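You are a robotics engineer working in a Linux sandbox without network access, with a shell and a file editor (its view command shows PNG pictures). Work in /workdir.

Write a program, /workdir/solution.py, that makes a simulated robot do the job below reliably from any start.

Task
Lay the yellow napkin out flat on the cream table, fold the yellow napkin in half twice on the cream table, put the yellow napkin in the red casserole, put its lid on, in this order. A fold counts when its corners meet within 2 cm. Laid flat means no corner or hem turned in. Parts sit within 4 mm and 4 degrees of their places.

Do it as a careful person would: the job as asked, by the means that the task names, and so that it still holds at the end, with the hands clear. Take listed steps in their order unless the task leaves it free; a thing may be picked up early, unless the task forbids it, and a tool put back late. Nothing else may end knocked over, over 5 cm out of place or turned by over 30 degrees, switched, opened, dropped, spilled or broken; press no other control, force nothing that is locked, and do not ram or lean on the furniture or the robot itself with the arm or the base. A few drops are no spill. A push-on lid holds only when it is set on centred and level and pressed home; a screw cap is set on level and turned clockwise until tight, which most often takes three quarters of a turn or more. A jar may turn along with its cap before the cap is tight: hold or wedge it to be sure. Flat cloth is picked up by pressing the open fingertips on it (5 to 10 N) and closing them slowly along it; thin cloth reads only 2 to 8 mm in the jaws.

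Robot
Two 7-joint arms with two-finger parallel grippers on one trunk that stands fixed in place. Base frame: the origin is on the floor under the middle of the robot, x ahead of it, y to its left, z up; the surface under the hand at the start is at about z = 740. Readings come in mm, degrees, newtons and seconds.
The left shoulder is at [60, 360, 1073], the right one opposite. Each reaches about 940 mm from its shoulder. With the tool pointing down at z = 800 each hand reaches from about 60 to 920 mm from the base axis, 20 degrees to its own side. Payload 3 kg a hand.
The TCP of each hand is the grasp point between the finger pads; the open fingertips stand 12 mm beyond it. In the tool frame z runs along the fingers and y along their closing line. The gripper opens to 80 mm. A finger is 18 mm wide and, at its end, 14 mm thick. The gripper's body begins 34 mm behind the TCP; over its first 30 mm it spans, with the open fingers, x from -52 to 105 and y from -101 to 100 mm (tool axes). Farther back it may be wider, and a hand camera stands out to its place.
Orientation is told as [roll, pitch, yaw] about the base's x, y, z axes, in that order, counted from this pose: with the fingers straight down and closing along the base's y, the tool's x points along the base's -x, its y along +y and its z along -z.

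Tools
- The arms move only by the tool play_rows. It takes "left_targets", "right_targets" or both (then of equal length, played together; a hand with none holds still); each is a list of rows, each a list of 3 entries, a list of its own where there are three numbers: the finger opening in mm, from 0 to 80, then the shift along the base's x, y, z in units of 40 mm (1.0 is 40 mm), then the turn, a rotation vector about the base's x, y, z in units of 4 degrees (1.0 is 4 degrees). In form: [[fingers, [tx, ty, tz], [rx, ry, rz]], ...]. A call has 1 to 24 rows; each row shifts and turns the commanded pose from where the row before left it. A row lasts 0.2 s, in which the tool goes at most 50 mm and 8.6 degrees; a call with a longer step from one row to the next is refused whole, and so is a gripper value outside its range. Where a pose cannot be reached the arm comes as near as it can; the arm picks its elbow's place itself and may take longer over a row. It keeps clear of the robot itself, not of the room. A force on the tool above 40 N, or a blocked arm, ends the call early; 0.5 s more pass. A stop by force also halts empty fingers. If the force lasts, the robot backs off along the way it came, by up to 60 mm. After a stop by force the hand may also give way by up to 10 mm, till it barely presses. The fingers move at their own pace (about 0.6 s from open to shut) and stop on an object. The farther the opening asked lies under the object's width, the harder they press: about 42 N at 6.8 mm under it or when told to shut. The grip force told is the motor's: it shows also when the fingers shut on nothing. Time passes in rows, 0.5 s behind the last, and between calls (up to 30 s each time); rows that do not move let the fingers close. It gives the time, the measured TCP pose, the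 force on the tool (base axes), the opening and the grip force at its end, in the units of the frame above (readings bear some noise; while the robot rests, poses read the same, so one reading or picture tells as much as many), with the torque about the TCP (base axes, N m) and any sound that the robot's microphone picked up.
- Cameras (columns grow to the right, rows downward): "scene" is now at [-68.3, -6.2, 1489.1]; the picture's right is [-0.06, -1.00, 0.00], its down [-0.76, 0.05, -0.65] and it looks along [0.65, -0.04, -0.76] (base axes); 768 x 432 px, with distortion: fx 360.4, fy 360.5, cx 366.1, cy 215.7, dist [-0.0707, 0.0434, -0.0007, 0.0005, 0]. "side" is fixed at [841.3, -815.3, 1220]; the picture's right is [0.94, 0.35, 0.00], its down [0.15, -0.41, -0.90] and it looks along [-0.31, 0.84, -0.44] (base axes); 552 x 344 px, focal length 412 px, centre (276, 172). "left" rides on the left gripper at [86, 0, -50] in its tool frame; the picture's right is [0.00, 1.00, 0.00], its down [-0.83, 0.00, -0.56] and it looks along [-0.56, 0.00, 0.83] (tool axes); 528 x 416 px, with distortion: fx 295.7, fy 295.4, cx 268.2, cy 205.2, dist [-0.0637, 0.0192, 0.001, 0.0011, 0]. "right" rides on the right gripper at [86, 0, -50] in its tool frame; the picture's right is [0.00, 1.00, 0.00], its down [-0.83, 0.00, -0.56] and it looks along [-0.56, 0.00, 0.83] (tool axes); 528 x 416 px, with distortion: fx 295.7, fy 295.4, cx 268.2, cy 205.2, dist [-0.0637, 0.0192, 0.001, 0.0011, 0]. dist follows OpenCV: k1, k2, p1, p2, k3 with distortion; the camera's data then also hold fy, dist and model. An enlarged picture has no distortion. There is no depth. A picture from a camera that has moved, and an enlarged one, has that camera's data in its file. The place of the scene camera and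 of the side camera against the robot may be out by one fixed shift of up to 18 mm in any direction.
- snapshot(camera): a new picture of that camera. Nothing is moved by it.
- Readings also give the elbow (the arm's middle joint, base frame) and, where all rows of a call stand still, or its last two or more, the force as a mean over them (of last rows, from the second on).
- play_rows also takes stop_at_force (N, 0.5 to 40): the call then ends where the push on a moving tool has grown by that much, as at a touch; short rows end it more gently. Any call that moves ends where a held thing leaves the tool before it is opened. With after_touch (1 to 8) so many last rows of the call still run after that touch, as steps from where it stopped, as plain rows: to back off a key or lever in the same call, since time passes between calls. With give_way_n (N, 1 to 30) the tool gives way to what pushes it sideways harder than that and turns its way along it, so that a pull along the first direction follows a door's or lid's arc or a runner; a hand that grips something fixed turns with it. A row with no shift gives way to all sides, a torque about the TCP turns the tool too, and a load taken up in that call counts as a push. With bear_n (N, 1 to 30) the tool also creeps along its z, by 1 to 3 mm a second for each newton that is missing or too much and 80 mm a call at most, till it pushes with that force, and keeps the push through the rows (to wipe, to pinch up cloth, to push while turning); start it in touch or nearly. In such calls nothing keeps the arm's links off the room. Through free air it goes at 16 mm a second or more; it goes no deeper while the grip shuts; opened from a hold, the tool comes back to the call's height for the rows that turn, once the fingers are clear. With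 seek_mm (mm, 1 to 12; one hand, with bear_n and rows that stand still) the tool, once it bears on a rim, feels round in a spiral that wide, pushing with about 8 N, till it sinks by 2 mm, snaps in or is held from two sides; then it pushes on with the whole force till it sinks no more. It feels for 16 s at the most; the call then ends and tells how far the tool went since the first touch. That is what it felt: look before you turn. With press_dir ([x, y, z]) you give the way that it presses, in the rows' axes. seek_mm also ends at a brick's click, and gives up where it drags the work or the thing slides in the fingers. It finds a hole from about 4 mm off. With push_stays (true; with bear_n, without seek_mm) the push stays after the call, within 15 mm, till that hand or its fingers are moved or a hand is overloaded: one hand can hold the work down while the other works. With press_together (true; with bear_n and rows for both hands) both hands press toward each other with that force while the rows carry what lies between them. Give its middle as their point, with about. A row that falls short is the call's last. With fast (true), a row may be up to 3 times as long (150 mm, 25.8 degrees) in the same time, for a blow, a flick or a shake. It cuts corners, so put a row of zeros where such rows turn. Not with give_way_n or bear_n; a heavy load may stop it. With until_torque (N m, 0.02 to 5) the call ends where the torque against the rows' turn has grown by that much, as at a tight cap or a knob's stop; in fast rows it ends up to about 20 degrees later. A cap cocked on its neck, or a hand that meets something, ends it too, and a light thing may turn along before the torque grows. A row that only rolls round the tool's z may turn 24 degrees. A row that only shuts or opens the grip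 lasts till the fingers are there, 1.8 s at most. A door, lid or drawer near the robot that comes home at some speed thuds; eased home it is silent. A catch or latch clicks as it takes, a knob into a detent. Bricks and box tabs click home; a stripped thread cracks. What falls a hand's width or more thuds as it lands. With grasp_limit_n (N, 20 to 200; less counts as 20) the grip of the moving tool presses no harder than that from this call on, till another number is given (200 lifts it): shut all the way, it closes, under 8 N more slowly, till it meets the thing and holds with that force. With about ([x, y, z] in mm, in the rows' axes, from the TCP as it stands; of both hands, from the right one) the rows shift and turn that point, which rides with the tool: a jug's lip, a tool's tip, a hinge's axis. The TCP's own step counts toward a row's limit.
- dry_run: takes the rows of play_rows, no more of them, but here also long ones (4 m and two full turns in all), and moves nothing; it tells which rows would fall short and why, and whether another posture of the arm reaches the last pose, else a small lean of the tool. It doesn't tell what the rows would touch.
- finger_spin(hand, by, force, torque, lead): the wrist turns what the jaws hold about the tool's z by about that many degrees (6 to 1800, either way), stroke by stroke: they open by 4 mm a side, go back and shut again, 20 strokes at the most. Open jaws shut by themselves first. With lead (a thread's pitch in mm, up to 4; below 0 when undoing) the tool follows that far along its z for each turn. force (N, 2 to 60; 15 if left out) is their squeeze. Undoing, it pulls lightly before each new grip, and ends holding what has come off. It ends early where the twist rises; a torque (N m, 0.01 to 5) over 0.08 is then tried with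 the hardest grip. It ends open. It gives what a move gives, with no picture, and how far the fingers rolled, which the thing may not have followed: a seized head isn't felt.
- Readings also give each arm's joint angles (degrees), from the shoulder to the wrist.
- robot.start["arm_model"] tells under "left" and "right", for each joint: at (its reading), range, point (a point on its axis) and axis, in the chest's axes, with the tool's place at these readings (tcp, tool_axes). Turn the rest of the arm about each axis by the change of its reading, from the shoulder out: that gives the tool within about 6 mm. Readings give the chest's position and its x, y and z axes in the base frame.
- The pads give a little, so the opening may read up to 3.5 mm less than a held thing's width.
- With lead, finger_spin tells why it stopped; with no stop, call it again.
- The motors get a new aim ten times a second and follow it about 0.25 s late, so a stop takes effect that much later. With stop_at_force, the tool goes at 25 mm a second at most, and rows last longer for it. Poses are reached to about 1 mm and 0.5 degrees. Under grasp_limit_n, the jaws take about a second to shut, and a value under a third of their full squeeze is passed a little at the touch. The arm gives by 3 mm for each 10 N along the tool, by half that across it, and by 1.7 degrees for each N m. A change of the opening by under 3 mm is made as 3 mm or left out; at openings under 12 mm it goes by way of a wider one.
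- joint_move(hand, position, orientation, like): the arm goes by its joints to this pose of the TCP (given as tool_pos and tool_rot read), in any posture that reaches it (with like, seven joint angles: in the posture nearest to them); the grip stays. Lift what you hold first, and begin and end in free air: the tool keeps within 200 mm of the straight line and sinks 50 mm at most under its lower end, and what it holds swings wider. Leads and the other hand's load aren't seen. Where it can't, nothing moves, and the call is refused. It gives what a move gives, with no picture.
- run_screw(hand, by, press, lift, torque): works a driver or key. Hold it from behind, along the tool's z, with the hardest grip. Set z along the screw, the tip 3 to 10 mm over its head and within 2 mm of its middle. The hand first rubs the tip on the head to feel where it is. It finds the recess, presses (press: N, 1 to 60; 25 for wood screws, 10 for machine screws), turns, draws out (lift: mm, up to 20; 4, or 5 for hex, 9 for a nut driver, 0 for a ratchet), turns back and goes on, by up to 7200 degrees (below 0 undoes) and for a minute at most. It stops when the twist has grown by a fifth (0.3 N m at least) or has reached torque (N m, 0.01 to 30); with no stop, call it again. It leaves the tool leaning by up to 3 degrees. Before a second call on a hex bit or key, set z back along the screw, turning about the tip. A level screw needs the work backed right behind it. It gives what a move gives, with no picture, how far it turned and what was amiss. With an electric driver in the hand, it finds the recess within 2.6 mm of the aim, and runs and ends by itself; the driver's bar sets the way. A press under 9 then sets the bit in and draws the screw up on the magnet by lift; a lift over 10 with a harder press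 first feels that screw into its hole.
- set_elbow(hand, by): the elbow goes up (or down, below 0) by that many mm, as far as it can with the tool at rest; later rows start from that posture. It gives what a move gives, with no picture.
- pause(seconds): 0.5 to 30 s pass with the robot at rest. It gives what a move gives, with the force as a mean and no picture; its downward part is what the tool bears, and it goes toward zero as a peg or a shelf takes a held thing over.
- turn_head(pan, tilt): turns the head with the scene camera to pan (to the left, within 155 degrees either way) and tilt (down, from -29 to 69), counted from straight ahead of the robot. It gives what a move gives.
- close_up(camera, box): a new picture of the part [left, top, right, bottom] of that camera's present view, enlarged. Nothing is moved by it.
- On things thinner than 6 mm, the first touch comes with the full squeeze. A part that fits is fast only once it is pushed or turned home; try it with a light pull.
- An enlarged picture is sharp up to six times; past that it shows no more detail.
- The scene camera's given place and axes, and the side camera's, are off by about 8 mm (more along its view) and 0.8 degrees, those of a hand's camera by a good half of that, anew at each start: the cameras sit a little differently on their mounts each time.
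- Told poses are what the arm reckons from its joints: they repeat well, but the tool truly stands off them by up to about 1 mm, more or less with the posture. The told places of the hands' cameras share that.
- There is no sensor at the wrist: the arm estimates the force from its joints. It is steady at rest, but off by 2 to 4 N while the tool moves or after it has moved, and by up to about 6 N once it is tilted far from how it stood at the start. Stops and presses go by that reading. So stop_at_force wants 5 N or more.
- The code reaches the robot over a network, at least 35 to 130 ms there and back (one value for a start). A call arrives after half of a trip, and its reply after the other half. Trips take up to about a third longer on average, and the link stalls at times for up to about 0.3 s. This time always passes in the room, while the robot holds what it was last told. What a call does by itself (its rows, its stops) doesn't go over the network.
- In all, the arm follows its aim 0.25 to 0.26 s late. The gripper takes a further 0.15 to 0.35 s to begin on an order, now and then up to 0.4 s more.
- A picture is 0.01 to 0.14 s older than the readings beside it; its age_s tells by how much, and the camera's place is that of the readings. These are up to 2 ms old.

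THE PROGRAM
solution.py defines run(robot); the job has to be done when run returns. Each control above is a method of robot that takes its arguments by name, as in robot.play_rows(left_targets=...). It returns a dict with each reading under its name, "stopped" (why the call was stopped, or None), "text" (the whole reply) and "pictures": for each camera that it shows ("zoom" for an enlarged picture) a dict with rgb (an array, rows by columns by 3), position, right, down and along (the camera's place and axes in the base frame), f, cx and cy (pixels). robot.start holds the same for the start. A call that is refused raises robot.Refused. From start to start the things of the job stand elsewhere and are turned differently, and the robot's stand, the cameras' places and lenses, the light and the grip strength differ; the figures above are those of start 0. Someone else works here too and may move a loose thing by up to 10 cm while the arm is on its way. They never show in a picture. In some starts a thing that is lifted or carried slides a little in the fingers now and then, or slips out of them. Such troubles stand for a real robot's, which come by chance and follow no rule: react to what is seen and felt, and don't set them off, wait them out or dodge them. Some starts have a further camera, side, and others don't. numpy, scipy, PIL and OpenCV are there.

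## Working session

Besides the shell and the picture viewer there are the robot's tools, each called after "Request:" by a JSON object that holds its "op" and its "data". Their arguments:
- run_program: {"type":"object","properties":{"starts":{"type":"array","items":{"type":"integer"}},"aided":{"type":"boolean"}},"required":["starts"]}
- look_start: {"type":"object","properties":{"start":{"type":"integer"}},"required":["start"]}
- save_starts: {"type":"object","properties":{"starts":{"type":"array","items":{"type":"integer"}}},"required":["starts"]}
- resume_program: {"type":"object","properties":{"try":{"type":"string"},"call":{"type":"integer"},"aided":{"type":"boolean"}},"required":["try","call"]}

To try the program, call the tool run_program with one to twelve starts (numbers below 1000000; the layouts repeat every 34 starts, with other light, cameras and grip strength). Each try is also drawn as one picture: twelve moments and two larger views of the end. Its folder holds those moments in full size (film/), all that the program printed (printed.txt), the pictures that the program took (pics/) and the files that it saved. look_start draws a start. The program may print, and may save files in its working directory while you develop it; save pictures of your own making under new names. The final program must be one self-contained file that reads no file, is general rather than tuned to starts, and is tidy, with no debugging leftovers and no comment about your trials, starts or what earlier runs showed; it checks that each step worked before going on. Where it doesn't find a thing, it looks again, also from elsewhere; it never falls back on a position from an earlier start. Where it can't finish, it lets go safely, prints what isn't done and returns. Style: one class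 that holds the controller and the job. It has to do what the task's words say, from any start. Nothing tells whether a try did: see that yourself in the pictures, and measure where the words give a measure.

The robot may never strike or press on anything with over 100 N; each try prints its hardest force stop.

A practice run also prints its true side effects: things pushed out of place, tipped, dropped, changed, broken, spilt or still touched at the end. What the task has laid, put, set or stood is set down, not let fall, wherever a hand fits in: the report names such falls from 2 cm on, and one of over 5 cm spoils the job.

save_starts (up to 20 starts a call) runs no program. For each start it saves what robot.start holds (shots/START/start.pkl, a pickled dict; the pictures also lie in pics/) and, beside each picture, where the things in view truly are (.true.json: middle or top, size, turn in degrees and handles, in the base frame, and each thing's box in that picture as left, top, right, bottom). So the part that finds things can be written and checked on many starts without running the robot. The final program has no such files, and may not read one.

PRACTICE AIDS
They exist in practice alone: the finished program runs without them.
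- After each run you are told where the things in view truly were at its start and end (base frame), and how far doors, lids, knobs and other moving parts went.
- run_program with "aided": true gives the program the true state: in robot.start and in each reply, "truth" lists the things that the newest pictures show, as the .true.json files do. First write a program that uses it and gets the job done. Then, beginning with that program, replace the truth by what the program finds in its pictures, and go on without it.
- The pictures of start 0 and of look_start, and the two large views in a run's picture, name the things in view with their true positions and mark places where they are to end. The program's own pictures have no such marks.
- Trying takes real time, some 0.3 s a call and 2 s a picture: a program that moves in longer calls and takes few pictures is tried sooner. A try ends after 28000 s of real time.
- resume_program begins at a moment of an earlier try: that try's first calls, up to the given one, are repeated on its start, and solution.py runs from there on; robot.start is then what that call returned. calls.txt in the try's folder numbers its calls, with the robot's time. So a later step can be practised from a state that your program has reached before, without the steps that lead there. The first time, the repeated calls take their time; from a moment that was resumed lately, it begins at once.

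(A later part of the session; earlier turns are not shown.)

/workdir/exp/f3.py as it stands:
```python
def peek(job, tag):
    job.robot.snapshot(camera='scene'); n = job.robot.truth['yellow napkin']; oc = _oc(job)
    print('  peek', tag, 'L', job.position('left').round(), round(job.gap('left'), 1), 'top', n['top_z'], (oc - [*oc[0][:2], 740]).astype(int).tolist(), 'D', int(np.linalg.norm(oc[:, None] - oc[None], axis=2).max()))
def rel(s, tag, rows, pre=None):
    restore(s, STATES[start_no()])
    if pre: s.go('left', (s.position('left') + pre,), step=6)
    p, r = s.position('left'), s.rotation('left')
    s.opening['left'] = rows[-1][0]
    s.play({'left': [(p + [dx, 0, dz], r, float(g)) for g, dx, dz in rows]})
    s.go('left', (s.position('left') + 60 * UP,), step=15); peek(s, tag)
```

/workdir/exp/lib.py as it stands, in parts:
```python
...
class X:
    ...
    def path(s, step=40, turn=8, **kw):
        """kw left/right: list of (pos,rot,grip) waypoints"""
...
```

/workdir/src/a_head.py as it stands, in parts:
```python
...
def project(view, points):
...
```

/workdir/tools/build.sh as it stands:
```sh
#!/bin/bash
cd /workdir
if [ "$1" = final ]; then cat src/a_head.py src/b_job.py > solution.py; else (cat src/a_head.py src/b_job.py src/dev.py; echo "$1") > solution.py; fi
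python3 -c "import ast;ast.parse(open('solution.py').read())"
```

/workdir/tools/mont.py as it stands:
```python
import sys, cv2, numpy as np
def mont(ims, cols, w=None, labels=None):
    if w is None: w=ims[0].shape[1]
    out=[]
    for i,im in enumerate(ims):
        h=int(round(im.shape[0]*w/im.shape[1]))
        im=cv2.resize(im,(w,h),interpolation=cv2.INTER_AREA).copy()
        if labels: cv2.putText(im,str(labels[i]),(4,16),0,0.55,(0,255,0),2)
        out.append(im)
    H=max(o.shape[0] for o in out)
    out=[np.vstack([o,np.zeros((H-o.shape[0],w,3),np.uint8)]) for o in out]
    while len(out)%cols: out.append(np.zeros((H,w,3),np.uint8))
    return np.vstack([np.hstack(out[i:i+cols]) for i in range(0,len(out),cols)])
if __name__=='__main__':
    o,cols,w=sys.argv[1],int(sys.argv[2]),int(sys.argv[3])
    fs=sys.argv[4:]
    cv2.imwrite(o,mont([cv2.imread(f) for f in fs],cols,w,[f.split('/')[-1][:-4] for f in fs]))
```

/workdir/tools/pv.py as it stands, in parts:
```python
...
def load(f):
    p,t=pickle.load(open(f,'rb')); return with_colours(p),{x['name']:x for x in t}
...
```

Request:
{"op": "resume_program", "data": {"try": "108_start141", "call": 122, "aided": true}}

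```text
start 141: the program ran to its end; ended at 246 s after 3 calls; force stops 0; side effects: none; picture: runs/112_start141/film.png
truly, at the start (base frame, mm): yellow napkin middle [658.0, -383.0, 745.0], its own corners [[579.0, -384.0, 741.0], [490.0, -491.0, 742.0], [665.0, -319.0, 743.0], [848.0, -306.0, 751.0]], 54% lying open; cream table top [647.0, 245.0, 740.0], turned -90.0 degrees; hot box top [415.0, -120.0, 748.0], turned -90.0 degrees; red casserole lid middle [789.0, -56.0, 763.0], turned 97.0 degrees; red casserole middle [415.0, -120.0, 775.0], turned -90.0 degrees
truly, at the end (base frame, mm): yellow napkin middle [444.0, 681.0, 743.0], its own corners [[517.0, 612.0, 741.0], [512.0, 614.0, 742.0], [514.0, 615.0, 742.0], [507.0, 608.0, 744.0]], 27% lying open; cream table top [647.0, 245.0, 740.0], turned -90.0 degrees; hot box top [415.0, -120.0, 748.0], turned -90.0 degrees; red casserole lid middle [789.0, -56.0, 763.0], turned 97.0 degrees
```

```bash
cd /workdir; tools/build.sh "$(cat exp/states103.py exp/f3.py)
def DEV(s): rel(s, 'V2', [(g,g/2-1,0) for g in (12,20,28,36,44,52,60,60)], [0,0,-11])"
```

```text
(no output)
```

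Request:
{"op": "resume_program", "data": {"try": "108_start141", "call": 122, "aided": true}}

```text
start 141: the program ran to its end; ended at 247 s after 4 calls; force stops 0; side effects: none; picture: runs/113_start141/film.png
truly, at the start (base frame, mm): yellow napkin middle [658.0, -383.0, 745.0], its own corners [[579.0, -384.0, 741.0], [490.0, -491.0, 742.0], [665.0, -319.0, 743.0], [848.0, -306.0, 751.0]], 54% lying open; cream table top [647.0, 245.0, 740.0], turned -90.0 degrees; hot box top [415.0, -120.0, 748.0], turned -90.0 degrees; red casserole lid middle [789.0, -56.0, 763.0], turned 97.0 degrees; red casserole middle [415.0, -120.0, 775.0], turned -90.0 degrees
truly, at the end (base frame, mm): yellow napkin middle [444.0, 681.0, 743.0], its own corners [[517.0, 612.0, 741.0], [513.0, 614.0, 742.0], [514.0, 615.0, 742.0], [506.0, 607.0, 744.0]], 27% lying open; cream table top [647.0, 245.0, 740.0], turned -90.0 degrees; hot box top [415.0, -120.0, 748.0], turned -90.0 degrees; red casserole lid middle [789.0, -56.0, 763.0], turned 97.0 degrees
```

```bash
cd /workdir; tools/build.sh "$(cat exp/states103.py exp/f3.py)
def DEV(s): rel(s, 'V3', [(24,0,0)]*4+[(24,x,0) for x in (8,16,24,32,40)], [0,0,-6])"
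```

```text
(no output)
```

Request:
{"op": "resume_program", "data": {"try": "108_start141", "call": 122, "aided": true}}

```text
start 141: the program ran to its end; ended at 248 s after 4 calls; force stops 0; side effects: none; picture: runs/114_start141/film.png
truly, at the start (base frame, mm): yellow napkin middle [658.0, -383.0, 745.0], its own corners [[579.0, -384.0, 741.0], [490.0, -491.0, 742.0], [665.0, -319.0, 743.0], [848.0, -306.0, 751.0]], 54% lying open; cream table top [647.0, 245.0, 740.0], turned -90.0 degrees; hot box top [415.0, -120.0, 748.0], turned -90.0 degrees; red casserole lid middle [789.0, -56.0, 763.0], turned 97.0 degrees; red casserole middle [415.0, -120.0, 775.0], turned -90.0 degrees
truly, at the end (base frame, mm): yellow napkin middle [444.0, 680.0, 743.0], its own corners [[517.0, 612.0, 741.0], [512.0, 614.0, 742.0], [513.0, 615.0, 742.0], [506.0, 607.0, 744.0]], 27% lying open; cream table top [647.0, 245.0, 740.0], turned -90.0 degrees; hot box top [415.0, -120.0, 748.0], turned -90.0 degrees; red casserole lid middle [789.0, -56.0, 763.0], turned 97.0 degrees
```

```bash
cd /workdir; grep -h peek runs/11[0-4]_start*/log.txt
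```

```text
  peek fast L [473. 674. 832.] 70.6 top 761.0 [[0, 0, 1], [-5, 2, 2], [-4, 3, 2], [-11, -4, 4]] D 12
  peek slow L [473. 673. 832.] 70.1 top 760.0 [[0, 0, 1], [-5, 2, 2], [-4, 3, 2], [-11, -5, 4]] D 12
  peek V1 L [502. 673. 832.] 60.5 top 761.0 [[0, 0, 1], [-5, 2, 2], [-3, 3, 2], [-10, -4, 4]] D 11
  peek V2 L [502. 674. 821.] 59.5 top 760.0 [[0, 0, 1], [-4, 2, 2], [-3, 3, 2], [-11, -5, 4]] D 12
  peek V3 L [514. 674. 826.] 24.2 top 761.0 [[0, 0, 1], [-5, 2, 2], [-4, 3, 2], [-11, -5, 4]] D 12
```

```bash
cd /workdir; grep -h -c STOP runs/103_*/log.txt | tr '\n' ' '; grep STOP runs/10[03]_*/log.txt | cut -c1-200; sed -n 110,121p runs/103_start141/calls.txt | tr '\n' ';'; tools/build.sh "$(cat exp/states103.py exp/f3.py)
def DEV(s):
    restore(s, STATES[start_no()]); peek(s, 'before'); s.picture('left'); s.picture('scene'); rel(s, 'fast', [(70,0,0)]*4)"
```

```text
0 0 0 0 0 0 0 0 0 0 0 0 110 223.7 s snapshot;111 229.8 s play_rows;112 232.5 s play_rows;113 234.2 s play_rows;114 236.4 s play_rows;115 241.8 s play_rows;116 243.1 s play_rows;117 245.0 s play_rows;118 246.3 s play_rows;119 247.9 s pause;120 251.8 s play_rows;121 251.8 s snapshot;
```

Request:
{"op": "resume_program", "data": {"try": "103_start141", "call": 116, "aided": true}}

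```text
start 141: the program ran to its end; ended at 247 s after 6 calls; force stops 0; side effects: none; picture: runs/115_start141/film.png
truly, at the start (base frame, mm): yellow napkin middle [658.0, -383.0, 745.0], its own corners [[579.0, -384.0, 741.0], [490.0, -491.0, 742.0], [665.0, -319.0, 743.0], [848.0, -306.0, 751.0]], 54% lying open; cream table top [647.0, 245.0, 740.0], turned -90.0 degrees; hot box top [415.0, -120.0, 748.0], turned -90.0 degrees; red casserole lid middle [789.0, -56.0, 763.0], turned 97.0 degrees; red casserole middle [415.0, -120.0, 775.0], turned -90.0 degrees
truly, at the end (base frame, mm): yellow napkin middle [441.0, 681.0, 743.0], its own corners [[517.0, 612.0, 741.0], [512.0, 614.0, 742.0], [508.0, 613.0, 742.0], [497.0, 607.0, 744.0]], 27% lying open; cream table top [647.0, 245.0, 740.0], turned -90.0 degrees; hot box top [415.0, -120.0, 748.0], turned -90.0 degrees; red casserole lid middle [789.0, -56.0, 763.0], turned 97.0 degrees
```

```bash
cd /workdir; grep -h peek runs/115_start*/log.txt; python3 tools/pv.py 2 0 runs/115_start141/v0*.pkl
```

```text
  peek before L [471. 674. 773.] 2.4 top 783.0 [[0, 0, 3], [-5, 2, 3], [-32, 3, 39], [-40, 0, 39]] D 53
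  peek fast L [471. 674. 833.] 70.3 top 760.0 [[0, 0, 1], [-5, 2, 2], [-9, 1, 2], [-20, -5, 4]] D 20
```

View /workdir/view/m0.png

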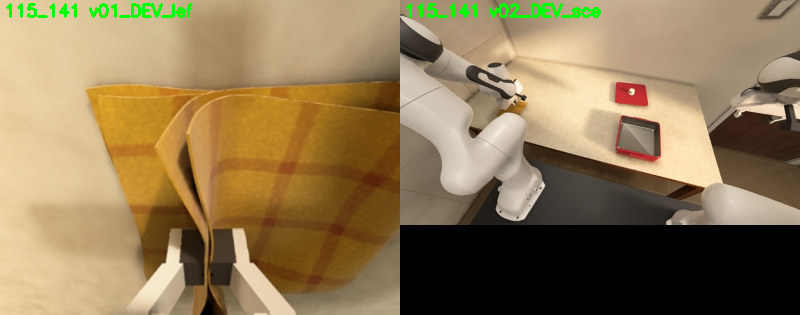

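```bash
cd /workdir; tools/build.sh "$(cat exp/states103.py exp/f3.py)
def DEV(s):
    restore(s, STATES[start_no()]); peek(s, 'before'); print(s.robot.truth['yellow napkin'], s.rotation('left').as_euler('zyx', degrees=True))
    s.picture('left')
    s.go('right', ([430, 100, 950], turned(90) * turned(0, -20)), ([425, 390, 850], turned(90) * turned(0, -45)))
    s.picture('right'); rel(s, 'fast', [(70,0,0)]*4); s.picture('right'); print(s.robot.truth['yellow napkin'])"
```

```text
(no output)
```

Request:
{"op": "resume_program", "data": {"try": "103_start141", "call": 116, "aided": true}}

```text
start 141: the program ran to its end; ended at 253 s after 9 calls; force stops 0; side effects: none; picture: runs/116_start141/film.png
truly, at the start (base frame, mm): yellow napkin middle [658.0, -383.0, 745.0], its own corners [[579.0, -384.0, 741.0], [490.0, -491.0, 742.0], [665.0, -319.0, 743.0], [848.0, -306.0, 751.0]], 54% lying open; cream table top [647.0, 245.0, 740.0], turned -90.0 degrees; hot box top [415.0, -120.0, 748.0], turned -90.0 degrees; red casserole lid middle [789.0, -56.0, 763.0], turned 97.0 degrees; red casserole middle [415.0, -120.0, 775.0], turned -90.0 degrees
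truly, at the end (base frame, mm): yellow napkin middle [441.0, 681.0, 743.0], its own corners [[517.0, 612.0, 741.0], [512.0, 614.0, 742.0], [508.0, 613.0, 742.0], [498.0, 607.0, 744.0]], 27% lying open; cream table top [647.0, 245.0, 740.0], turned -90.0 degrees; hot box top [415.0, -120.0, 748.0], turned -90.0 degrees; red casserole lid middle [789.0, -56.0, 763.0], turned 97.0 degrees
```

Request:
{"op": "resume_program", "data": {"try": "108_start141", "call": 122, "aided": true}}

```text
start 141: the program ran to its end; ended at 253 s after 9 calls; force stops 0; side effects: none; picture: runs/117_start141/film.png
truly, at the start (base frame, mm): yellow napkin middle [658.0, -383.0, 745.0], its own corners [[579.0, -384.0, 741.0], [490.0, -491.0, 742.0], [665.0, -319.0, 743.0], [848.0, -306.0, 751.0]], 54% lying open; cream table top [647.0, 245.0, 740.0], turned -90.0 degrees; hot box top [415.0, -120.0, 748.0], turned -90.0 degrees; red casserole lid middle [789.0, -56.0, 763.0], turned 97.0 degrees; red casserole middle [415.0, -120.0, 775.0], turned -90.0 degrees
truly, at the end (base frame, mm): yellow napkin middle [444.0, 681.0, 743.0], its own corners [[517.0, 612.0, 741.0], [512.0, 614.0, 742.0], [513.0, 615.0, 742.0], [507.0, 608.0, 744.0]], 27% lying open; cream table top [647.0, 245.0, 740.0], turned -90.0 degrees; hot box top [415.0, -120.0, 748.0], turned -90.0 degrees; red casserole lid middle [789.0, -56.0, 763.0], turned 97.0 degrees
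```

```bash
cd /workdir; grep -hv "STATE\|cwd" runs/11[67]_start*/log.txt | cut -c1-420; python3 - <<'E'
import sys,glob; sys.path.insert(0,'/workdir/tools')
from pv import *
ims=[]
for r in ('116','117'):
    row=[]
    for f in sorted(glob.glob(f'/workdir/runs/{r}_start141/v0*.pkl')):
        v,t=load(f); im=np.ascontiguousarray(v['rgb'][...,::-1])
        if 'right' in f:
            u=project(v,np.array([430,620,755.])).astype(int); im=cv2.resize(im[u[1]-70:u[1]+60,u[0]-100:u[0]+100],(640,416),interpolation=cv2.INTER_CUBIC)
        row.append(im)
    ims.append(np.hstack(row))
cv2.imwrite('/workdir/view/m0.png',np.vstack(ims))
E
```

```text
  peek before L [471. 674. 773.] 2.4 top 783.0 [[0, 0, 3], [-5, 2, 3], [-32, 3, 39], [-40, 0, 39]] D 53
{'name': 'yellow napkin', 'centre': [438.0, 681.0, 746.0], 'corners': [[368.0, 757.0, 740.0], [371.0, 607.0, 747.0], [517.0, 612.0, 743.0], [513.0, 759.0, 741.0]], 'top_z': 783.0, 'own_corners': [[517.0, 612.0, 743.0], [512.0, 614.0, 743.0], [485.0, 615.0, 779.0], [477.0, 612.0, 779.0]], 'lies_open': 0.27} [90.2 -0.2 -0.1]
  pic 1 call 2 DEV open 0.27 top 783 pair 8 all 54 oc [[517, 612, 743], [512, 614, 743], [484, 615, 779], [477, 611, 779]]
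  pic 2 call 5 DEV open 0.27 top 782 pair 8 all 54 oc [[517, 612, 743], [512, 614, 743], [484, 615, 779], [477, 612, 779]]
  peek fast L [471. 674. 833.] 70.3 top 760.0 [[0, 0, 1], [-5, 2, 2], [-9, 1, 2], [-19, -5, 4]] D 19
  pic 3 call 9 DEV open 0.27 top 760 pair 12 all 20 oc [[517, 612, 741], [512, 614, 742], [508, 613, 742], [498, 607, 744]]
{'name': 'yellow napkin', 'centre': [441.0, 681.0, 743.0], 'corners': [[368.0, 757.0, 740.0], [371.0, 607.0, 747.0], [517.0, 612.0, 741.0], [513.0, 759.0, 741.0]], 'top_z': 760.0, 'own_corners': [[517.0, 612.0, 741.0], [512.0, 614.0, 742.0], [508.0, 613.0, 742.0], [498.0, 607.0, 744.0]], 'lies_open': 0.27}
  peek before L [474. 674. 773.] 2.4 top 783.0 [[0, 0, 3], [-5, 2, 3], [-28, 5, 38], [-39, 0, 41]] D 54
{'name': 'yellow napkin', 'centre': [440.0, 681.0, 747.0], 'corners': [[372.0, 756.0, 751.0], [373.0, 607.0, 744.0], [517.0, 612.0, 743.0], [513.0, 759.0, 741.0]], 'top_z': 783.0, 'own_corners': [[517.0, 612.0, 743.0], [512.0, 614.0, 743.0], [489.0, 617.0, 778.0], [478.0, 612.0, 781.0]], 'lies_open': 0.27} [89.9 -0.1  0.3]
  pic 1 call 2 DEV open 0.27 top 783 pair 12 all 54 oc [[517, 612, 743], [512, 614, 743], [489, 617, 778], [478, 612, 781]]
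  pic 2 call 5 DEV open 0.27 top 783 pair 13 all 54 oc [[517, 612, 743], [512, 614, 743], [490, 617, 778], [478, 612, 781]]
  peek fast L [473. 674. 833.] 70.6 top 760.0 [[0, 0, 1], [-5, 2, 2], [-4, 3, 2], [-10, -4, 4]] D 11
  pic 3 call 9 DEV open 0.27 top 760 pair 8 all 11 oc [[517, 612, 741], [512, 614, 742], [513, 615, 742], [507, 608, 744]]
{'name': 'yellow napkin', 'centre': [444.0, 681.0, 743.0], 'corners': [[371.0, 756.0, 751.0], [373.0, 607.0, 745.0], [517.0, 612.0, 741.0], [513.0, 759.0, 741.0]], 'top_z': 760.0, 'own_corners': [[517.0, 612.0, 741.0], [512.0, 614.0, 742.0], [513.0, 615.0, 742.0], [507.0, 608.0, 744.0]], 'lies_open': 0.27}
```

View /workdir/view/m0.png

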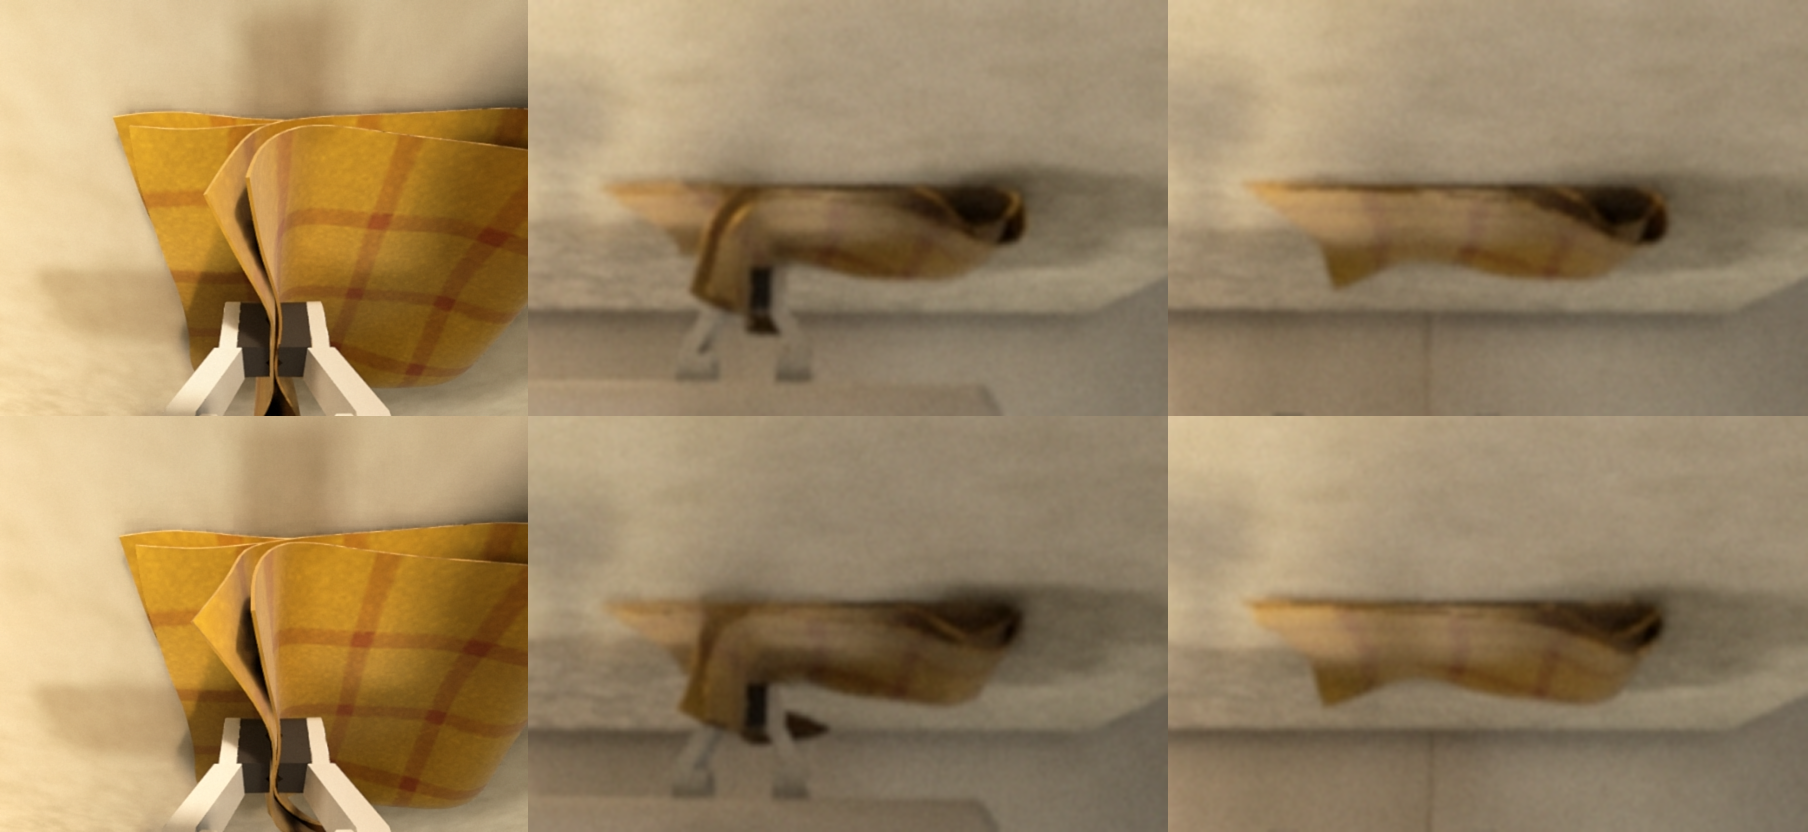

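```bash
cd /workdir && wc -l src/*.py solution.py && cat src/b_job.py
```

```text
   438 src/a_head.py
   722 src/b_job.py
    92 src/dev.py
  1268 solution.py
  2520 total


# ---------------------------------------------------------------- the job

class NapkinJob:
    """Drives the two arms through the job. A step that does not work raises RuntimeError."""

    def __init__(self, robot):
        self.robot = robot
        self.troubles = (RuntimeError, robot.Refused)
        self.reading = robot.start
        self.opening = {hand: 80.0 for hand in HANDS}
        self.mount = {camera: np.zeros(6) for camera in HANDS + ("scene",)}
        self.pot = None
        self.pot_yaw = 0.0
        self.head_error = None
        self.edge = None
        self.line = None
        self.napkin = None
        self.lid = None
        self.steps_done = 0

    # ------------------------------------------------------------ moving

    def position(self, hand):
        return np.array(self.reading[hand + "_tool_pos"], float)

    def rotation(self, hand):
        return Rotation.from_euler("xyz", self.reading[hand + "_tool_rot"], degrees=True)

    def gap(self, hand):
        return self.reading[hand + "_finger_gap"]

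    def holds_cloth(self, hand):
        return self.opening[hand] == 0 and self.gap(hand) > 1.2

    def play(self, poses, **options):
        """Takes each hand through its (point, rotation, opening) poses, one a row; False if it ends
        at a touch that was asked for. It goes on where cloth only shifted in the fingers."""
        while len(next(iter(poses.values()))):
            targets = {}
            for hand, ahead in poses.items():
                behind = [(self.position(hand), self.rotation(hand), None)] + ahead[:23]
                targets[hand + "_targets"] = [
                    [opening, ((point - last) / 40).tolist(), ((rotation * was.inv()).as_rotvec(degrees=True) / 4).tolist()]
                    for (last, was, _), (point, rotation, opening) in zip(behind, ahead)]
            held = [hand for hand in poses if self.holds_cloth(hand)]
            self.reading = self.robot.play_rows(**targets, **options)
            stop, done = self.reading["stopped"], 24
            if stop and "left the tool" in stop and held and all(map(self.holds_cloth, held)):
                done = int(re.search(r"row (\d+)", stop)[1])
            elif stop and "stop_at_force" in options:
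                return False
            elif stop or "short by" in self.reading["text"]:
                raise RuntimeError(stop or "a pose was out of reach")
            poses = {hand: ahead[done:] for hand, ahead in poses.items()}
        return True

    def move(self, ways, step=38.0, turn=7.0, **options):
        """Takes the hands along their ways together. A waypoint is (point, rotation, opening),
        where None or a missing entry keeps what is."""
        poses = {hand: [] for hand in ways}
        last = {hand: (self.position(hand), self.rotation(hand)) for hand in ways}
        wanted = {hand: self.rotation(hand) for hand in ways}
        for waypoints in zip(*ways.values()):
            legs = {}
            for hand, waypoint in zip(ways, waypoints):
                point, rotation, opening = (tuple(waypoint) + (None, None))[:3]
                point = last[hand][0] if point is None else np.array(point, float)
                wanted[hand] = wanted[hand] if rotation is None else rotation
                rotation = within_reach(hand, point, wanted[hand])
                self.opening[hand] = self.opening[hand] if opening is None else float(opening)
                legs[hand] = *last[hand], point - last[hand][0], (rotation * last[hand][1].inv()).as_rotvec()
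                last[hand] = point, rotation
            count = max(1, *(int(np.ceil(max(np.linalg.norm(shift) / step, np.degrees(np.linalg.norm(spin)) / turn)))
                             for _, _, shift, spin in legs.values()))
            for hand, (point, rotation, shift, spin) in legs.items():
                poses[hand] += [(point + share * shift, Rotation.from_rotvec(share * spin) * rotation, self.opening[hand])
                                for share in np.arange(1, count + 1) / count]
        return self.play(poses, **options)

    def go(self, hand, *waypoints, **options):
        return self.move({hand: waypoints}, **options)

    def carry(self, stations, step=25.0):
        """Moves both hands through stations, each a waypoint for either hand."""
        self.move({hand: [station[hand] for station in stations] for hand in HANDS}, step=step)

    def grip(self, hands, openings, **options):
        """Takes the fingers through the openings while the hands stand still."""
        self.opening.update({hand: float(openings[-1]) for hand in hands})
        self.play({hand: [(self.position(hand), self.rotation(hand), float(opening)) for opening in openings]
                   for hand in hands}, **options)

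    def wait(self, seconds):
        self.reading = self.robot.pause(seconds=seconds)

    def take_posture(self, hand, point, posture):
        """Brings the arm back to the given joint angles if it has drifted from them, fingers down at the point."""
        if np.abs(np.subtract(self.reading[hand + "_joint angles"], posture)).max() > 18:
            with suppress(self.robot.Refused):
                self.reading = self.robot.joint_move(hand=hand, position=list(point), orientation=[0, 0, 0],
                                                     like=list(posture))

    def park(self, *hands):
        """Raises the hands and takes them out of each other's way."""
        ways = {hand: [(at(self.position(hand), max(self.position(hand)[2], 900)),), (PARK[hand], turned(), 80)]
                for hand in hands if np.linalg.norm(self.position(hand) - PARK[hand]) > 5}
        if ways:
            with suppress(RuntimeError):
                self.move(ways)
        for hand in ways:
            self.take_posture(hand, PARK[hand].tolist(), PARK_POSTURE[hand])

    # ------------------------------------------------------------ looking

    def picture(self, camera):
        shot = self.robot.snapshot(camera=camera)["pictures"][camera]
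        return remounted(with_colours(shot), self.mount[camera])

    def glance(self, pan):
        """A picture from the head, turned that far to the left."""
        self.reading = self.robot.turn_head(pan=pan, tilt=50)
        return self.picture("scene")

    def look(self, hand, target, height, yaw=0.0):
        """A picture of the target from that high over it, as straight down as the arm reaches."""
        for tilt in np.arange(CLEAR_VIEW_LEAN, -30, -2):
            rotation = turned(yaw) * turned(0, tilt)
            eye = target + height * (UP - np.tan(np.radians(CLEAR_VIEW_LEAN - tilt)) * heading(yaw))
            point = eye - rotation.apply(CAMERA_OFFSET)
            if stretch(hand, point, rotation) < 680:
                break
        here = self.position(hand)
        self.go(hand, (at(here, max(here[2], min(point[2], 880))),), (point, rotation, 80))
        return self.picture(hand)

    def search(self, name, find):
        """Looks for a thing with the head's camera and then with the hands' until find(view) gives it."""
        self.park(*HANDS)
        for pan in (0, 35, -35):
            found = find(self.glance(pan))
            if found is not None:
                return found
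        for hand, places in (("left", (700, 350, 50)), ("right", (-400, -100))):
            for y in places:
                for x in (420, 720):
                    found = find(self.look(hand, np.array([x, y, TABLE_Z]), 450))
                    if found is not None:
                        self.park(hand)
                        return found
            self.park(hand)
        raise RuntimeError(f"the {name} is nowhere to be seen")

    def sight_rim(self, hand, shift, height, yaw):
        """Looks at the casserole from above, notes its place and gives the view and the rim's pixels."""
        for _ in range(3):
            view = self.look(hand, self.pot + shift, height, yaw)
            if rim := find_rim(view):
                self.pot, self.pot_yaw, pixels = rim
                return view, pixels
            self.pot, self.pot_yaw = self.search("casserole", seek_rim)
        raise RuntimeError("the casserole's rim is not clear to see")

    def calibrate(self, hand):
        """Finds how the hand's camera sits on its mount, from four views of the casserole's rim."""
        for _ in range(3):
            sightings = [self.sight_rim(hand, np.array([0, y, 0]), height, yaw)
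                         for y, height, yaw in ((60, 320, -55), (-60, 270, -55), (-60, 320, 55), (60, 270, 55))]
            middle, yaw, mount, misfit = fit_rim(sightings, self.pot, self.pot_yaw, free_mount=True)
            if misfit < 1.5:
                self.pot, self.pot_yaw, self.mount[hand] = middle, yaw, mount
                return
        raise RuntimeError("the views of the casserole do not agree")

    def survey(self):
        """Finds the casserole and the table's edge, and chooses the free place to work at."""
        self.pot, self.pot_yaw = self.search("casserole", seek_rim)
        self.calibrate("right")
        self.park("right")
        self.calibrate("left")
        self.head_error = self.pot - self.search("casserole", seek_rim)[0]
        self.line = max(275.0, self.pot[1] + 230)
        for x, y in ((370, 640), (330, 500), (450, 640)):
            self.edge = table_edge(self.look("left", np.array([x, y, TABLE_Z]), 330), y)
            if self.edge is not None:
                return
        raise RuntimeError("the table's edge is not to be seen")

    def find_napkin(self):
        def middle(view):
            outline, _ = napkin_outline(view)
            if outline is not None and area(outline) > 4000 and np.abs(outline[:, :2]).max() < 1300:
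                return box_around(outline)[0]
            return None

        self.napkin = self.search("napkin", middle)

    def see_napkin(self, height):
        """The view and the outline of the whole napkin, seen from straight above it."""
        for _ in range(4):
            hand, other = HANDS if self.napkin[1] > self.pot[1] else HANDS[::-1]
            self.park(other)
            view = self.look(hand, self.napkin, height)
            outline, whole = napkin_outline(view)
            if outline is None:
                self.find_napkin()
                continue
            aimed, self.napkin = self.napkin, box_around(outline)[0]
            if whole and span(aimed, self.napkin) < 0.2 * height:
                return view, outline
            height = min(height + (0 if whole else 40), 480)
        raise RuntimeError("the napkin is not in view")

    # ------------------------------------------------------------ handling cloth

    def pinch(self, spots, gap, force, feel=False):
        """Presses the open fingertips on the cloth and closes them; gives the hands that caught none.
        A spot is a point on the cloth and the hand's yaw. With feel, the cloth may lie in a heap."""
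        def station(height):
            return {hand: [(point + height * UP, level_tips(hand, point, yaw) or turned(yaw), gap)]
                    for hand, (point, yaw) in spots.items()}

        over = max(self.position(hand)[2] - point[2] for hand, (point, _) in spots.items())
        self.move(station(np.clip(over, 40, 110)))
        self.move(station(50 if feel else 27))
        self.move(station(15), **({"step": 5, "stop_at_force": 12} if feel else {}))
        self.grip(spots, [gap] * 3, bear_n=force)
        with suppress(RuntimeError):
            self.grip(spots, list(range(gap - 6, 11, -6)) + [0, 0], bear_n=force)
            self.move({hand: [(self.position(hand) + 14 * UP,)] for hand in spots}, step=15)
        return [hand for hand in spots if not self.holds_cloth(hand)]

    def pinch_up(self, hand, point, yaw):
        """Pinches flat cloth at the point with one hand, a little wider and harder after a miss."""
        for attempt in range(3):
            if not self.pinch({hand: (point, yaw)}, 48 + 5 * attempt, 7 + attempt):
                return True
            self.go(hand, (self.position(hand) + 25 * UP, None, 48))
        return False

    def pull_taut(self, most, force, slack):
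        """Draws the left hand away until the cloth between the hands is taut; gives their distance."""
        away = heading(bearing(self.position("left") - self.position("right")))
        self.go("left", (self.position("left") + away * most,), step=5, stop_at_force=force)
        self.go("left", (self.position("left") - away * slack,))
        self.check_holding(*HANDS)
        return span(self.position("left"), self.position("right"))

    def check_holding(self, *hands):
        for hand in hands:
            if not self.holds_cloth(hand):
                raise RuntimeError(f"the {hand} hand does not hold the napkin")

    def slide(self, point, yaw, way, gap):
        """Slides the folded napkin over the table under the left hand's open fingertips."""
        self.go("left", (at(point, TABLE_Z + 110), turned(yaw), gap), (at(point, TABLE_Z + 30),),
                (at(point, TABLE_Z + 18),))
        self.grip(["left"], [gap] * 3, bear_n=7.5)
        for place, yaw in way:
            self.go("left", (at(place, self.position("left")[2]), turned(yaw)), step=20, turn=4, bear_n=7.5)
        self.go("left", (at(self.position("left"), TABLE_Z + 60),))

    def take_overhang(self, y):
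        """Lifts what hangs over the table's near edge on the left hand's lower finger and grips it."""
        rotation = turned(90, -75)
        axis = fingers(rotation)

        def lower_tip_at(x, z, opening=80):
            tip = np.array([self.edge + x, y, TABLE_Z + z])
            return tip - FINGERTIP * axis + np.cross(axis, heading(90)) * opening / 2, rotation, opening

        self.go("left", ([self.edge + 90, y, 900], turned(90), 80), lower_tip_at(-45, 40),
                lower_tip_at(-60, -50), lower_tip_at(-9, -50), step=30)
        self.go("left", lower_tip_at(-9, -20), lower_tip_at(-9, 2, 56), step=8)
        self.go("left", *[lower_tip_at(-9, 2, opening) for opening in [48, 40, 32, 24, 16, 0, 0, 0]], step=30)
        self.check_holding("left")

    def lay_down(self, hand):
        """Draws the hanging napkin on to the free table toward the robot and lets go of it there."""
        here, x = self.position(hand), self.edge + 90
        y, yaw = (FOLDING_LANE - 20, -90) if hand == "left" else (self.line, 0)
        self.go(hand, (at(here, max(here[2], 860)),), ([500, (here[1] + y) / 2, 1200], turned(yaw)),
                ([x + 250, y, 1150],), ([x + 240, y, 1060],), ([x + 150, y, 900],), ([x + 30, y, 785],),
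                ([x, y, TABLE_Z + 28],), step=30)
        self.go(hand, (None, None, 36), (None,), ([x - 15, y, TABLE_Z + 80],), step=15)
        self.napkin = np.array([x + 130, y, CLOTH_Z])

    def let_go(self):
        """Sets down whatever cloth the hands hold and takes them clear of the table."""
< truncated lines 297-448 >
...elf.edge + 88, 820, 0.6),
                    station(self.edge + 14, 778, 1)], step=20)
        self.grip(HANDS, [30, 50, 50])
        self.move({hand: [(self.position(hand) + [-25, 0, 15],), (self.position(hand) + [-10, 0, 70],),
                          (self.position(hand) + [170, 0, 160],)] for hand in HANDS})
        self.napkin = np.array([self.edge + 90, y + 120, CLOTH_Z])
        self.park("right")
        return True

    def draw_in(self):
        """Presses on the two far corners and draws the overhanging hem on to the table."""
        _, outline = self.see_napkin(380)
        spots = {}
        for hand, side in (("left", 1), ("right", -1)):
            corner = outline[np.argmax(outline @ heading(45 * side))]
            point = corner + 36 * heading(bearing(self.napkin - corner))
            point[1] = max(point[1], self.pot[1] + 235)
            spots[hand] = point, turned(-90 * side, 5 + 5 * side)
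        for z in (900, TABLE_Z + 30, TABLE_Z + 17):
            self.move({hand: [(at(point, z), rotation, 14)] for hand, (point, rotation) in spots.items()})
        self.grip(HANDS, [14] * 3, bear_n=6)
        x = max(self.edge + NAPKIN + 5, 570)
        self.move({hand: [([x, point[1], self.position(hand)[2]], rotation)]
                   for hand, (point, rotation) in spots.items()}, step=12, bear_n=6)
        self.move({hand: [(self.position(hand) + 80 * UP,)] for hand in HANDS})
        self.park("right")
        self.napkin = np.array([x - 120, self.napkin[1], CLOTH_Z])

    def lay_flat(self):
        """Opens the napkin in the air and spreads it on the table; gives its four corners."""
        holder = self.pick_up()
        for twist in range(6):
            length = self.take_hanging_tip(holder, twist)
            if length < 335 or self.gap(holder) > 5:
                holder = self.hand_over(holder, length)
                continue
            holder, corner = "right", self.lay_triangle(holder, length - 22)
            if corner is not None and self.spread(corner):
                break
        else:
            raise RuntimeError("the napkin does not open")
        self.draw_in()
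        corners = flat_corners(*self.see_napkin(400))
        if corners is None:
            raise RuntimeError("the napkin does not lie flat")
        return corners

    # ------------------------------------------------------------ folding

    def see_folded(self, height, sides, meetings):
        """The folded napkin's corners, anticlockwise from the near right one, and its yaw.
        The meetings number those of its corners at which the napkin's own have to meet."""
        self.wait(1)
        view, outline = self.see_napkin(height)
        corners, yaw = box_corners(outline, 0)
        tops = [stripe_corner(view, corners[k], heading(yaw + 90 * k), heading(yaw + 90 * k + 90), 24)[0]
                for k in meetings]
        print('  tops', [round(span(top, corners[k])) for k, top in zip(meetings, tops)])
        if not folded_to(outline, corners, sides) or max(map(span, tops, corners[meetings])) > 19:
            raise RuntimeError("the fold's corners do not meet")
        return corners, yaw

    def first_fold(self, corners):
        """Lifts the flat napkin by its middle line and lays it down with one half on the other."""
        right, left = (ends.mean(axis=0) + [2.5, 0, 0] for ends in (corners[:2], corners[2:]))
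        yaw = bearing(left - right)
        spots = {"right": (right + 25 * heading(yaw), yaw), "left": (left - 25 * heading(yaw), yaw - 180)}
        self.carry([{hand: (at(point, 900) + 30 * heading(turn + 180), turned(turn))
                     for hand, (point, turn) in spots.items()}], step=38)
        if self.pinch(spots, 56, 7):
            raise RuntimeError("the flat napkin could not be pinched")
        width = span(spots["left"][0], spots["right"][0])

        def station(x, z, tilt):
            return {"left": ([self.edge + x, self.line + width, z], turned(-90, tilt)),
                    "right": ([self.edge + x, self.line, z], turned(90, tilt))}

        self.carry([{hand: (at(point, 850),) for hand, (point, _) in spots.items()}, station(150, 935, 10)])
        width = self.pull_taut(25, 5, 3)
        end = max(190.0, 490 - self.edge)
        self.carry([station(-15, 935, 45), station(-15, 830, 45), station(50, 815, 40), station(130, 785, 25),
                    station(end, 764, 15)])
        self.check_holding(*HANDS)
        self.move({hand: [(None, None, 24), (None,), (self.position(hand) + [22, 0, 12],),
                          (self.position(hand) + [22, 0, 60],)] for hand in HANDS}, step=15)
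        self.park("right")
        self.napkin = np.array([self.edge + end - 50, self.line + 120, CLOTH_Z])
        return self.see_folded(330, [(136, 158), (282, 318), (136, 158), (282, 308)], [0, 3])

    def line_up_strip(self, corners, yaw):
        """Slides the strip round until one end hangs over the table's edge. Gives the two ends of its
        open side and how far that side hangs over."""
        y, open_side = FOLDING_LANE, span(corners[0], corners[3])
        goal = self.edge + open_side - OVERHANG
        self.slide(corners[[0, 3]].mean(axis=0) + 68 * heading(yaw) + 20 * heading(yaw + 90), yaw,
                   [([self.edge + 230, y - 90], 55), ([self.edge + 170, y], 90), ([goal - 174, y], 90)], 80)
        self.napkin = np.array([goal - NAPKIN / 2, y, CLOTH_Z])
        for _ in range(6):
            near, far, _, _ = box_corners(self.see_napkin(350)[1], 0)[0]
            yaw = bearing(far - near)
            if abs(yaw) < 2.5 and abs(far[0] - goal) < 4:
                return near, far, self.edge + open_side - far[0]
            self.slide(far - 148 * heading(yaw) + 68 * heading(yaw + 90), yaw + 90, [([goal - 149, y], 90)], 80)
        raise RuntimeError("the strip does not lie square to the table's edge")

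    def second_fold(self, near, far, overhang):
        """Takes the strip's overhanging end and lays its corners on those of the far end."""
        self.take_overhang(near[1] + 62)
        start, end = self.edge - 5, far[0] - overhang - 11
        arc = []
        for share in np.arange(1, 9) / 8:
            rotation = turned(90, -75 + 105 * share)
            tip = np.array([start + (end - start) * (1 - np.cos(np.pi * share)) / 2, near[1] + 62 + (far - near)[1] * share,
                            CLOTH_Z + 20 * share + 0.4 * (end - start) * np.sin(np.pi * share)])
            arc.append((tip - FINGERTIP * fingers(rotation), rotation))
        self.go("left", *arc, (tip + (FINGERTIP - 1) * UP, turned(90)), step=20)
        self.check_holding("left")
        self.grip(["left"], [20, 45, 70, 70])
        self.go("left", (self.position("left") + 60 * UP,), step=15)
        self.napkin = np.array([far[0] - 70, FOLDING_LANE, CLOTH_Z])
        corners, yaw = self.see_folded(280, [(132, 156), (138, 161), (136, 164), (138, 174)], [1])
        if span(corners[1], far) > 14:
            raise RuntimeError("the upper half reaches past the lower one")
        return corners, yaw

    # ------------------------------------------------------------ the casserole

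    def over_pot(self, left, z):
        """A waypoint over the casserole, that far to the left of its middle."""
        return at(self.pot + left * heading(self.pot_yaw + 90), z), turned(self.pot_yaw)

    def line_up_square(self, corners, yaw):
        """Slides the folded napkin until its second fold reaches over the table's edge; gives that fold's middle."""
        goal = self.edge - 30
        fold = corners[[1, 2]].mean(axis=0) - 152 * heading(yaw)
        self.napkin = np.array([goal + 90, FOLDING_LANE, CLOTH_Z])
        for _ in range(4):
            self.slide(fold + 95 * heading(yaw), yaw, [([goal + 95, FOLDING_LANE], 0)], 60)
            _, outline = self.see_napkin(300)
            corners, yaw = box_corners(outline, 0)
            fold = corners[[0, 3]].mean(axis=0)
            print('  overhang', self.edge - fold[0], self.edge - outline[:, 0].min(), yaw)
            if abs(fold[0] - goal) < 5 and abs(yaw) < 6:
                return fold
        raise RuntimeError("the napkin's fold does not lie along the table's edge")

    def stow(self, fold):
        """Takes the folded napkin by its second fold and lays it in the casserole, the open side first."""
        self.take_overhang(fold[1])
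        here = self.position("left")
        self.go("left", (here + [30, 0, 60], turned(90, -55)), ([self.edge + 110, here[1], 900], turned(90, -15)),
                ([470, 500, 1000], turned(45)), step=25)
        for _ in range(4):
            self.go("left", self.over_pot(130, 1000), step=25)
            seen = seek_rim(self.glance(0))
            if seen is None or span(seen[0] + self.head_error, self.pot) < 18:
                break
            self.pot, self.pot_yaw = seen[0] + self.head_error, seen[1]
        self.go("left", self.over_pot(-82, 980), step=25)
        self.wait(1)
        self.check_holding("left")
        way = ((-93, 900), (-84, 885), (-46, 864), (-2, 830), (24, 800), (36, 783))
        self.go("left", *[self.over_pot(*place) for place in way], step=12)
        self.go("left", (None, None, 16), (None,), self.over_pot(67, 783), self.over_pot(67, 850), step=12)
        self.napkin = at(self.pot, CLOTH_Z)
        view, _ = self.sight_rim("left", np.zeros(3), 270, 0)
        outline, _ = napkin_outline(view, POT_FLOOR_Z + 4)
        if outline is None or off_square(outline, self.pot, self.pot_yaw, RIM_HALF).max() > 0:
            raise RuntimeError("the napkin is not inside the casserole")
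        if not folded_to(outline, box_corners(outline, self.pot_yaw)[0], [(135, 167)] * 4):
            raise RuntimeError("the napkin has not stayed folded")

    def see_lid(self, hand, place):
        """The middle of the lid's plate and its rotation, seen from above; None if it is not there."""
        view = self.look(hand, at(place, RIM_Z), 290)
        for z in (place[2], TABLE_Z + LID_PLATE, RIM_Z, TABLE_Z + 45):
            square = seek_square(view, z, hollow=False)
            pose = square and fit_lid(view, *square)
            if pose:
                return pose
        return None

    def find_lid(self):
        """The nearer hand and the lid's pose as it sees it."""
        for _ in range(4):
            if self.lid is None:
                self.lid = self.search("lid", lambda view: seek_square(view, TABLE_Z + LID_PLATE, hollow=False)
                                       or seek_square(view, RIM_Z, hollow=False))[0]
            hand, other = HANDS if self.lid[1] > 0 else HANDS[::-1]
            self.park(other)
            pose = self.see_lid(hand, self.lid)
            aimed, self.lid = self.lid, pose and pose[0]
            if pose and span(aimed, self.lid) < 40:
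                return hand, pose[1]
        raise RuntimeError("the lid is not clear to see")

    def move_lid(self, hand, turn, goal, goal_yaw):
        """Takes the lid by its knob and holds it level, with the middle of its plate just over the goal."""
        lean, yaw = lean_and_yaw(turn)
        if lean.magnitude() < np.radians(4):
            lean = Rotation.identity()
        knob = self.lid + lean.apply(UP) * LID_GRIP
        rotation = within_reach(hand, knob, lean * turned(bearing(knob - SHOULDER[hand]) / 2))
        axis = fingers(rotation)
        self.go(hand, (knob - 70 * axis, rotation, 66), (knob - 32 * axis,))
        if not self.go(hand, (knob,), step=5, stop_at_force=12):
            raise RuntimeError("the fingers did not get round the knob")
        self.grip([hand], [0, 0, 0])
        if abs(self.gap(hand) - KNOB) > 4:
            raise RuntimeError("the knob is not in the fingers")
        rotation = turned(wrap(goal_yaw - yaw, 90)) * lean.inv() * rotation
        self.lid, seat = goal, goal + LID_GRIP * UP
        high = max(knob[2] + 20, RIM_Z + LID_PLATE + LID_GRIP + 20)
        self.go(hand, (at(knob, high), lean.inv() * self.rotation(hand)), (at(seat, high), rotation), step=25)
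        self.go(hand, (seat + 22 * UP,), step=20)

    def release_lid(self, hand):
        """Lowers the lid, if the hand holds it, until it rests, and lets go of it."""
        if self.opening[hand] == 0 and self.gap(hand) > KNOB / 2:
            with suppress(*self.troubles):
                self.go(hand, (at(self.position(hand), TABLE_Z + LID_PLATE),), step=3, stop_at_force=8)
        with suppress(*self.troubles):
            self.grip([hand], [66, 66])
            self.go(hand, (self.position(hand) - 60 * fingers(self.rotation(hand)),))

    def put_lid_on(self):
        """Sets the lid on until it is seen to sit level and centred; now and then it is set aside
        for a fresh look at the casserole."""
        for attempt in range(12):
            hand, turn = self.find_lid()
            lean, yaw = lean_and_yaw(turn)
            seat = at(self.pot, RIM_Z - LID_SINK + LID_PLATE)
            if span(self.lid, seat) < 3.5 and abs(self.lid[2] - seat[2]) < 4 \
                    and abs(wrap(yaw - self.pot_yaw, 90)) < 3 and lean.magnitude() < np.radians(1.8):
                return
            aside = attempt % 3 == 2 and span(self.lid, seat) < 220
            goal = np.array([500, self.pot[1] + 290, TABLE_Z + LID_PLATE]) if aside else seat
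            try:
                self.move_lid(hand, turn, goal, self.pot_yaw)
            except self.troubles as trouble:
                print(f"Trying the lid again: {trouble}")
            self.release_lid(hand)
            if aside:
                self.sight_rim(hand, np.zeros(3), 270, 0)
        raise RuntimeError("the lid does not sit on the casserole")

    # ------------------------------------------------------------ the whole job

    def do_napkin(self):
        """Lays the napkin flat, folds it and stows it; starts over where a step goes wrong."""
        for _ in range(8):
            self.steps_done = 0
            self.find_napkin()
            try:
                flat = self.lay_flat()
                self.steps_done = 1
                strip = self.first_fold(flat)
                self.steps_done = 2
                square = self.second_fold(*self.line_up_strip(*strip))
                self.steps_done = 3
                self.stow(self.line_up_square(*square))
                self.steps_done = 4
                return
            except self.troubles as trouble:
                print(f"Starting over with the napkin: {trouble}.")
                self.let_go()
        raise RuntimeError("too many tries went wrong")

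    def run(self):
        try:
            self.survey()
            self.do_napkin()
            self.put_lid_on()
            print("The napkin lies folded in the casserole and the lid is on.")
        except self.troubles as trouble:
            print(f"Stopped, as {trouble}. Not done: {', '.join(STEPS[self.steps_done:])}.")
        self.park(*HANDS)


def run(robot):
    NapkinJob(robot).run()
```

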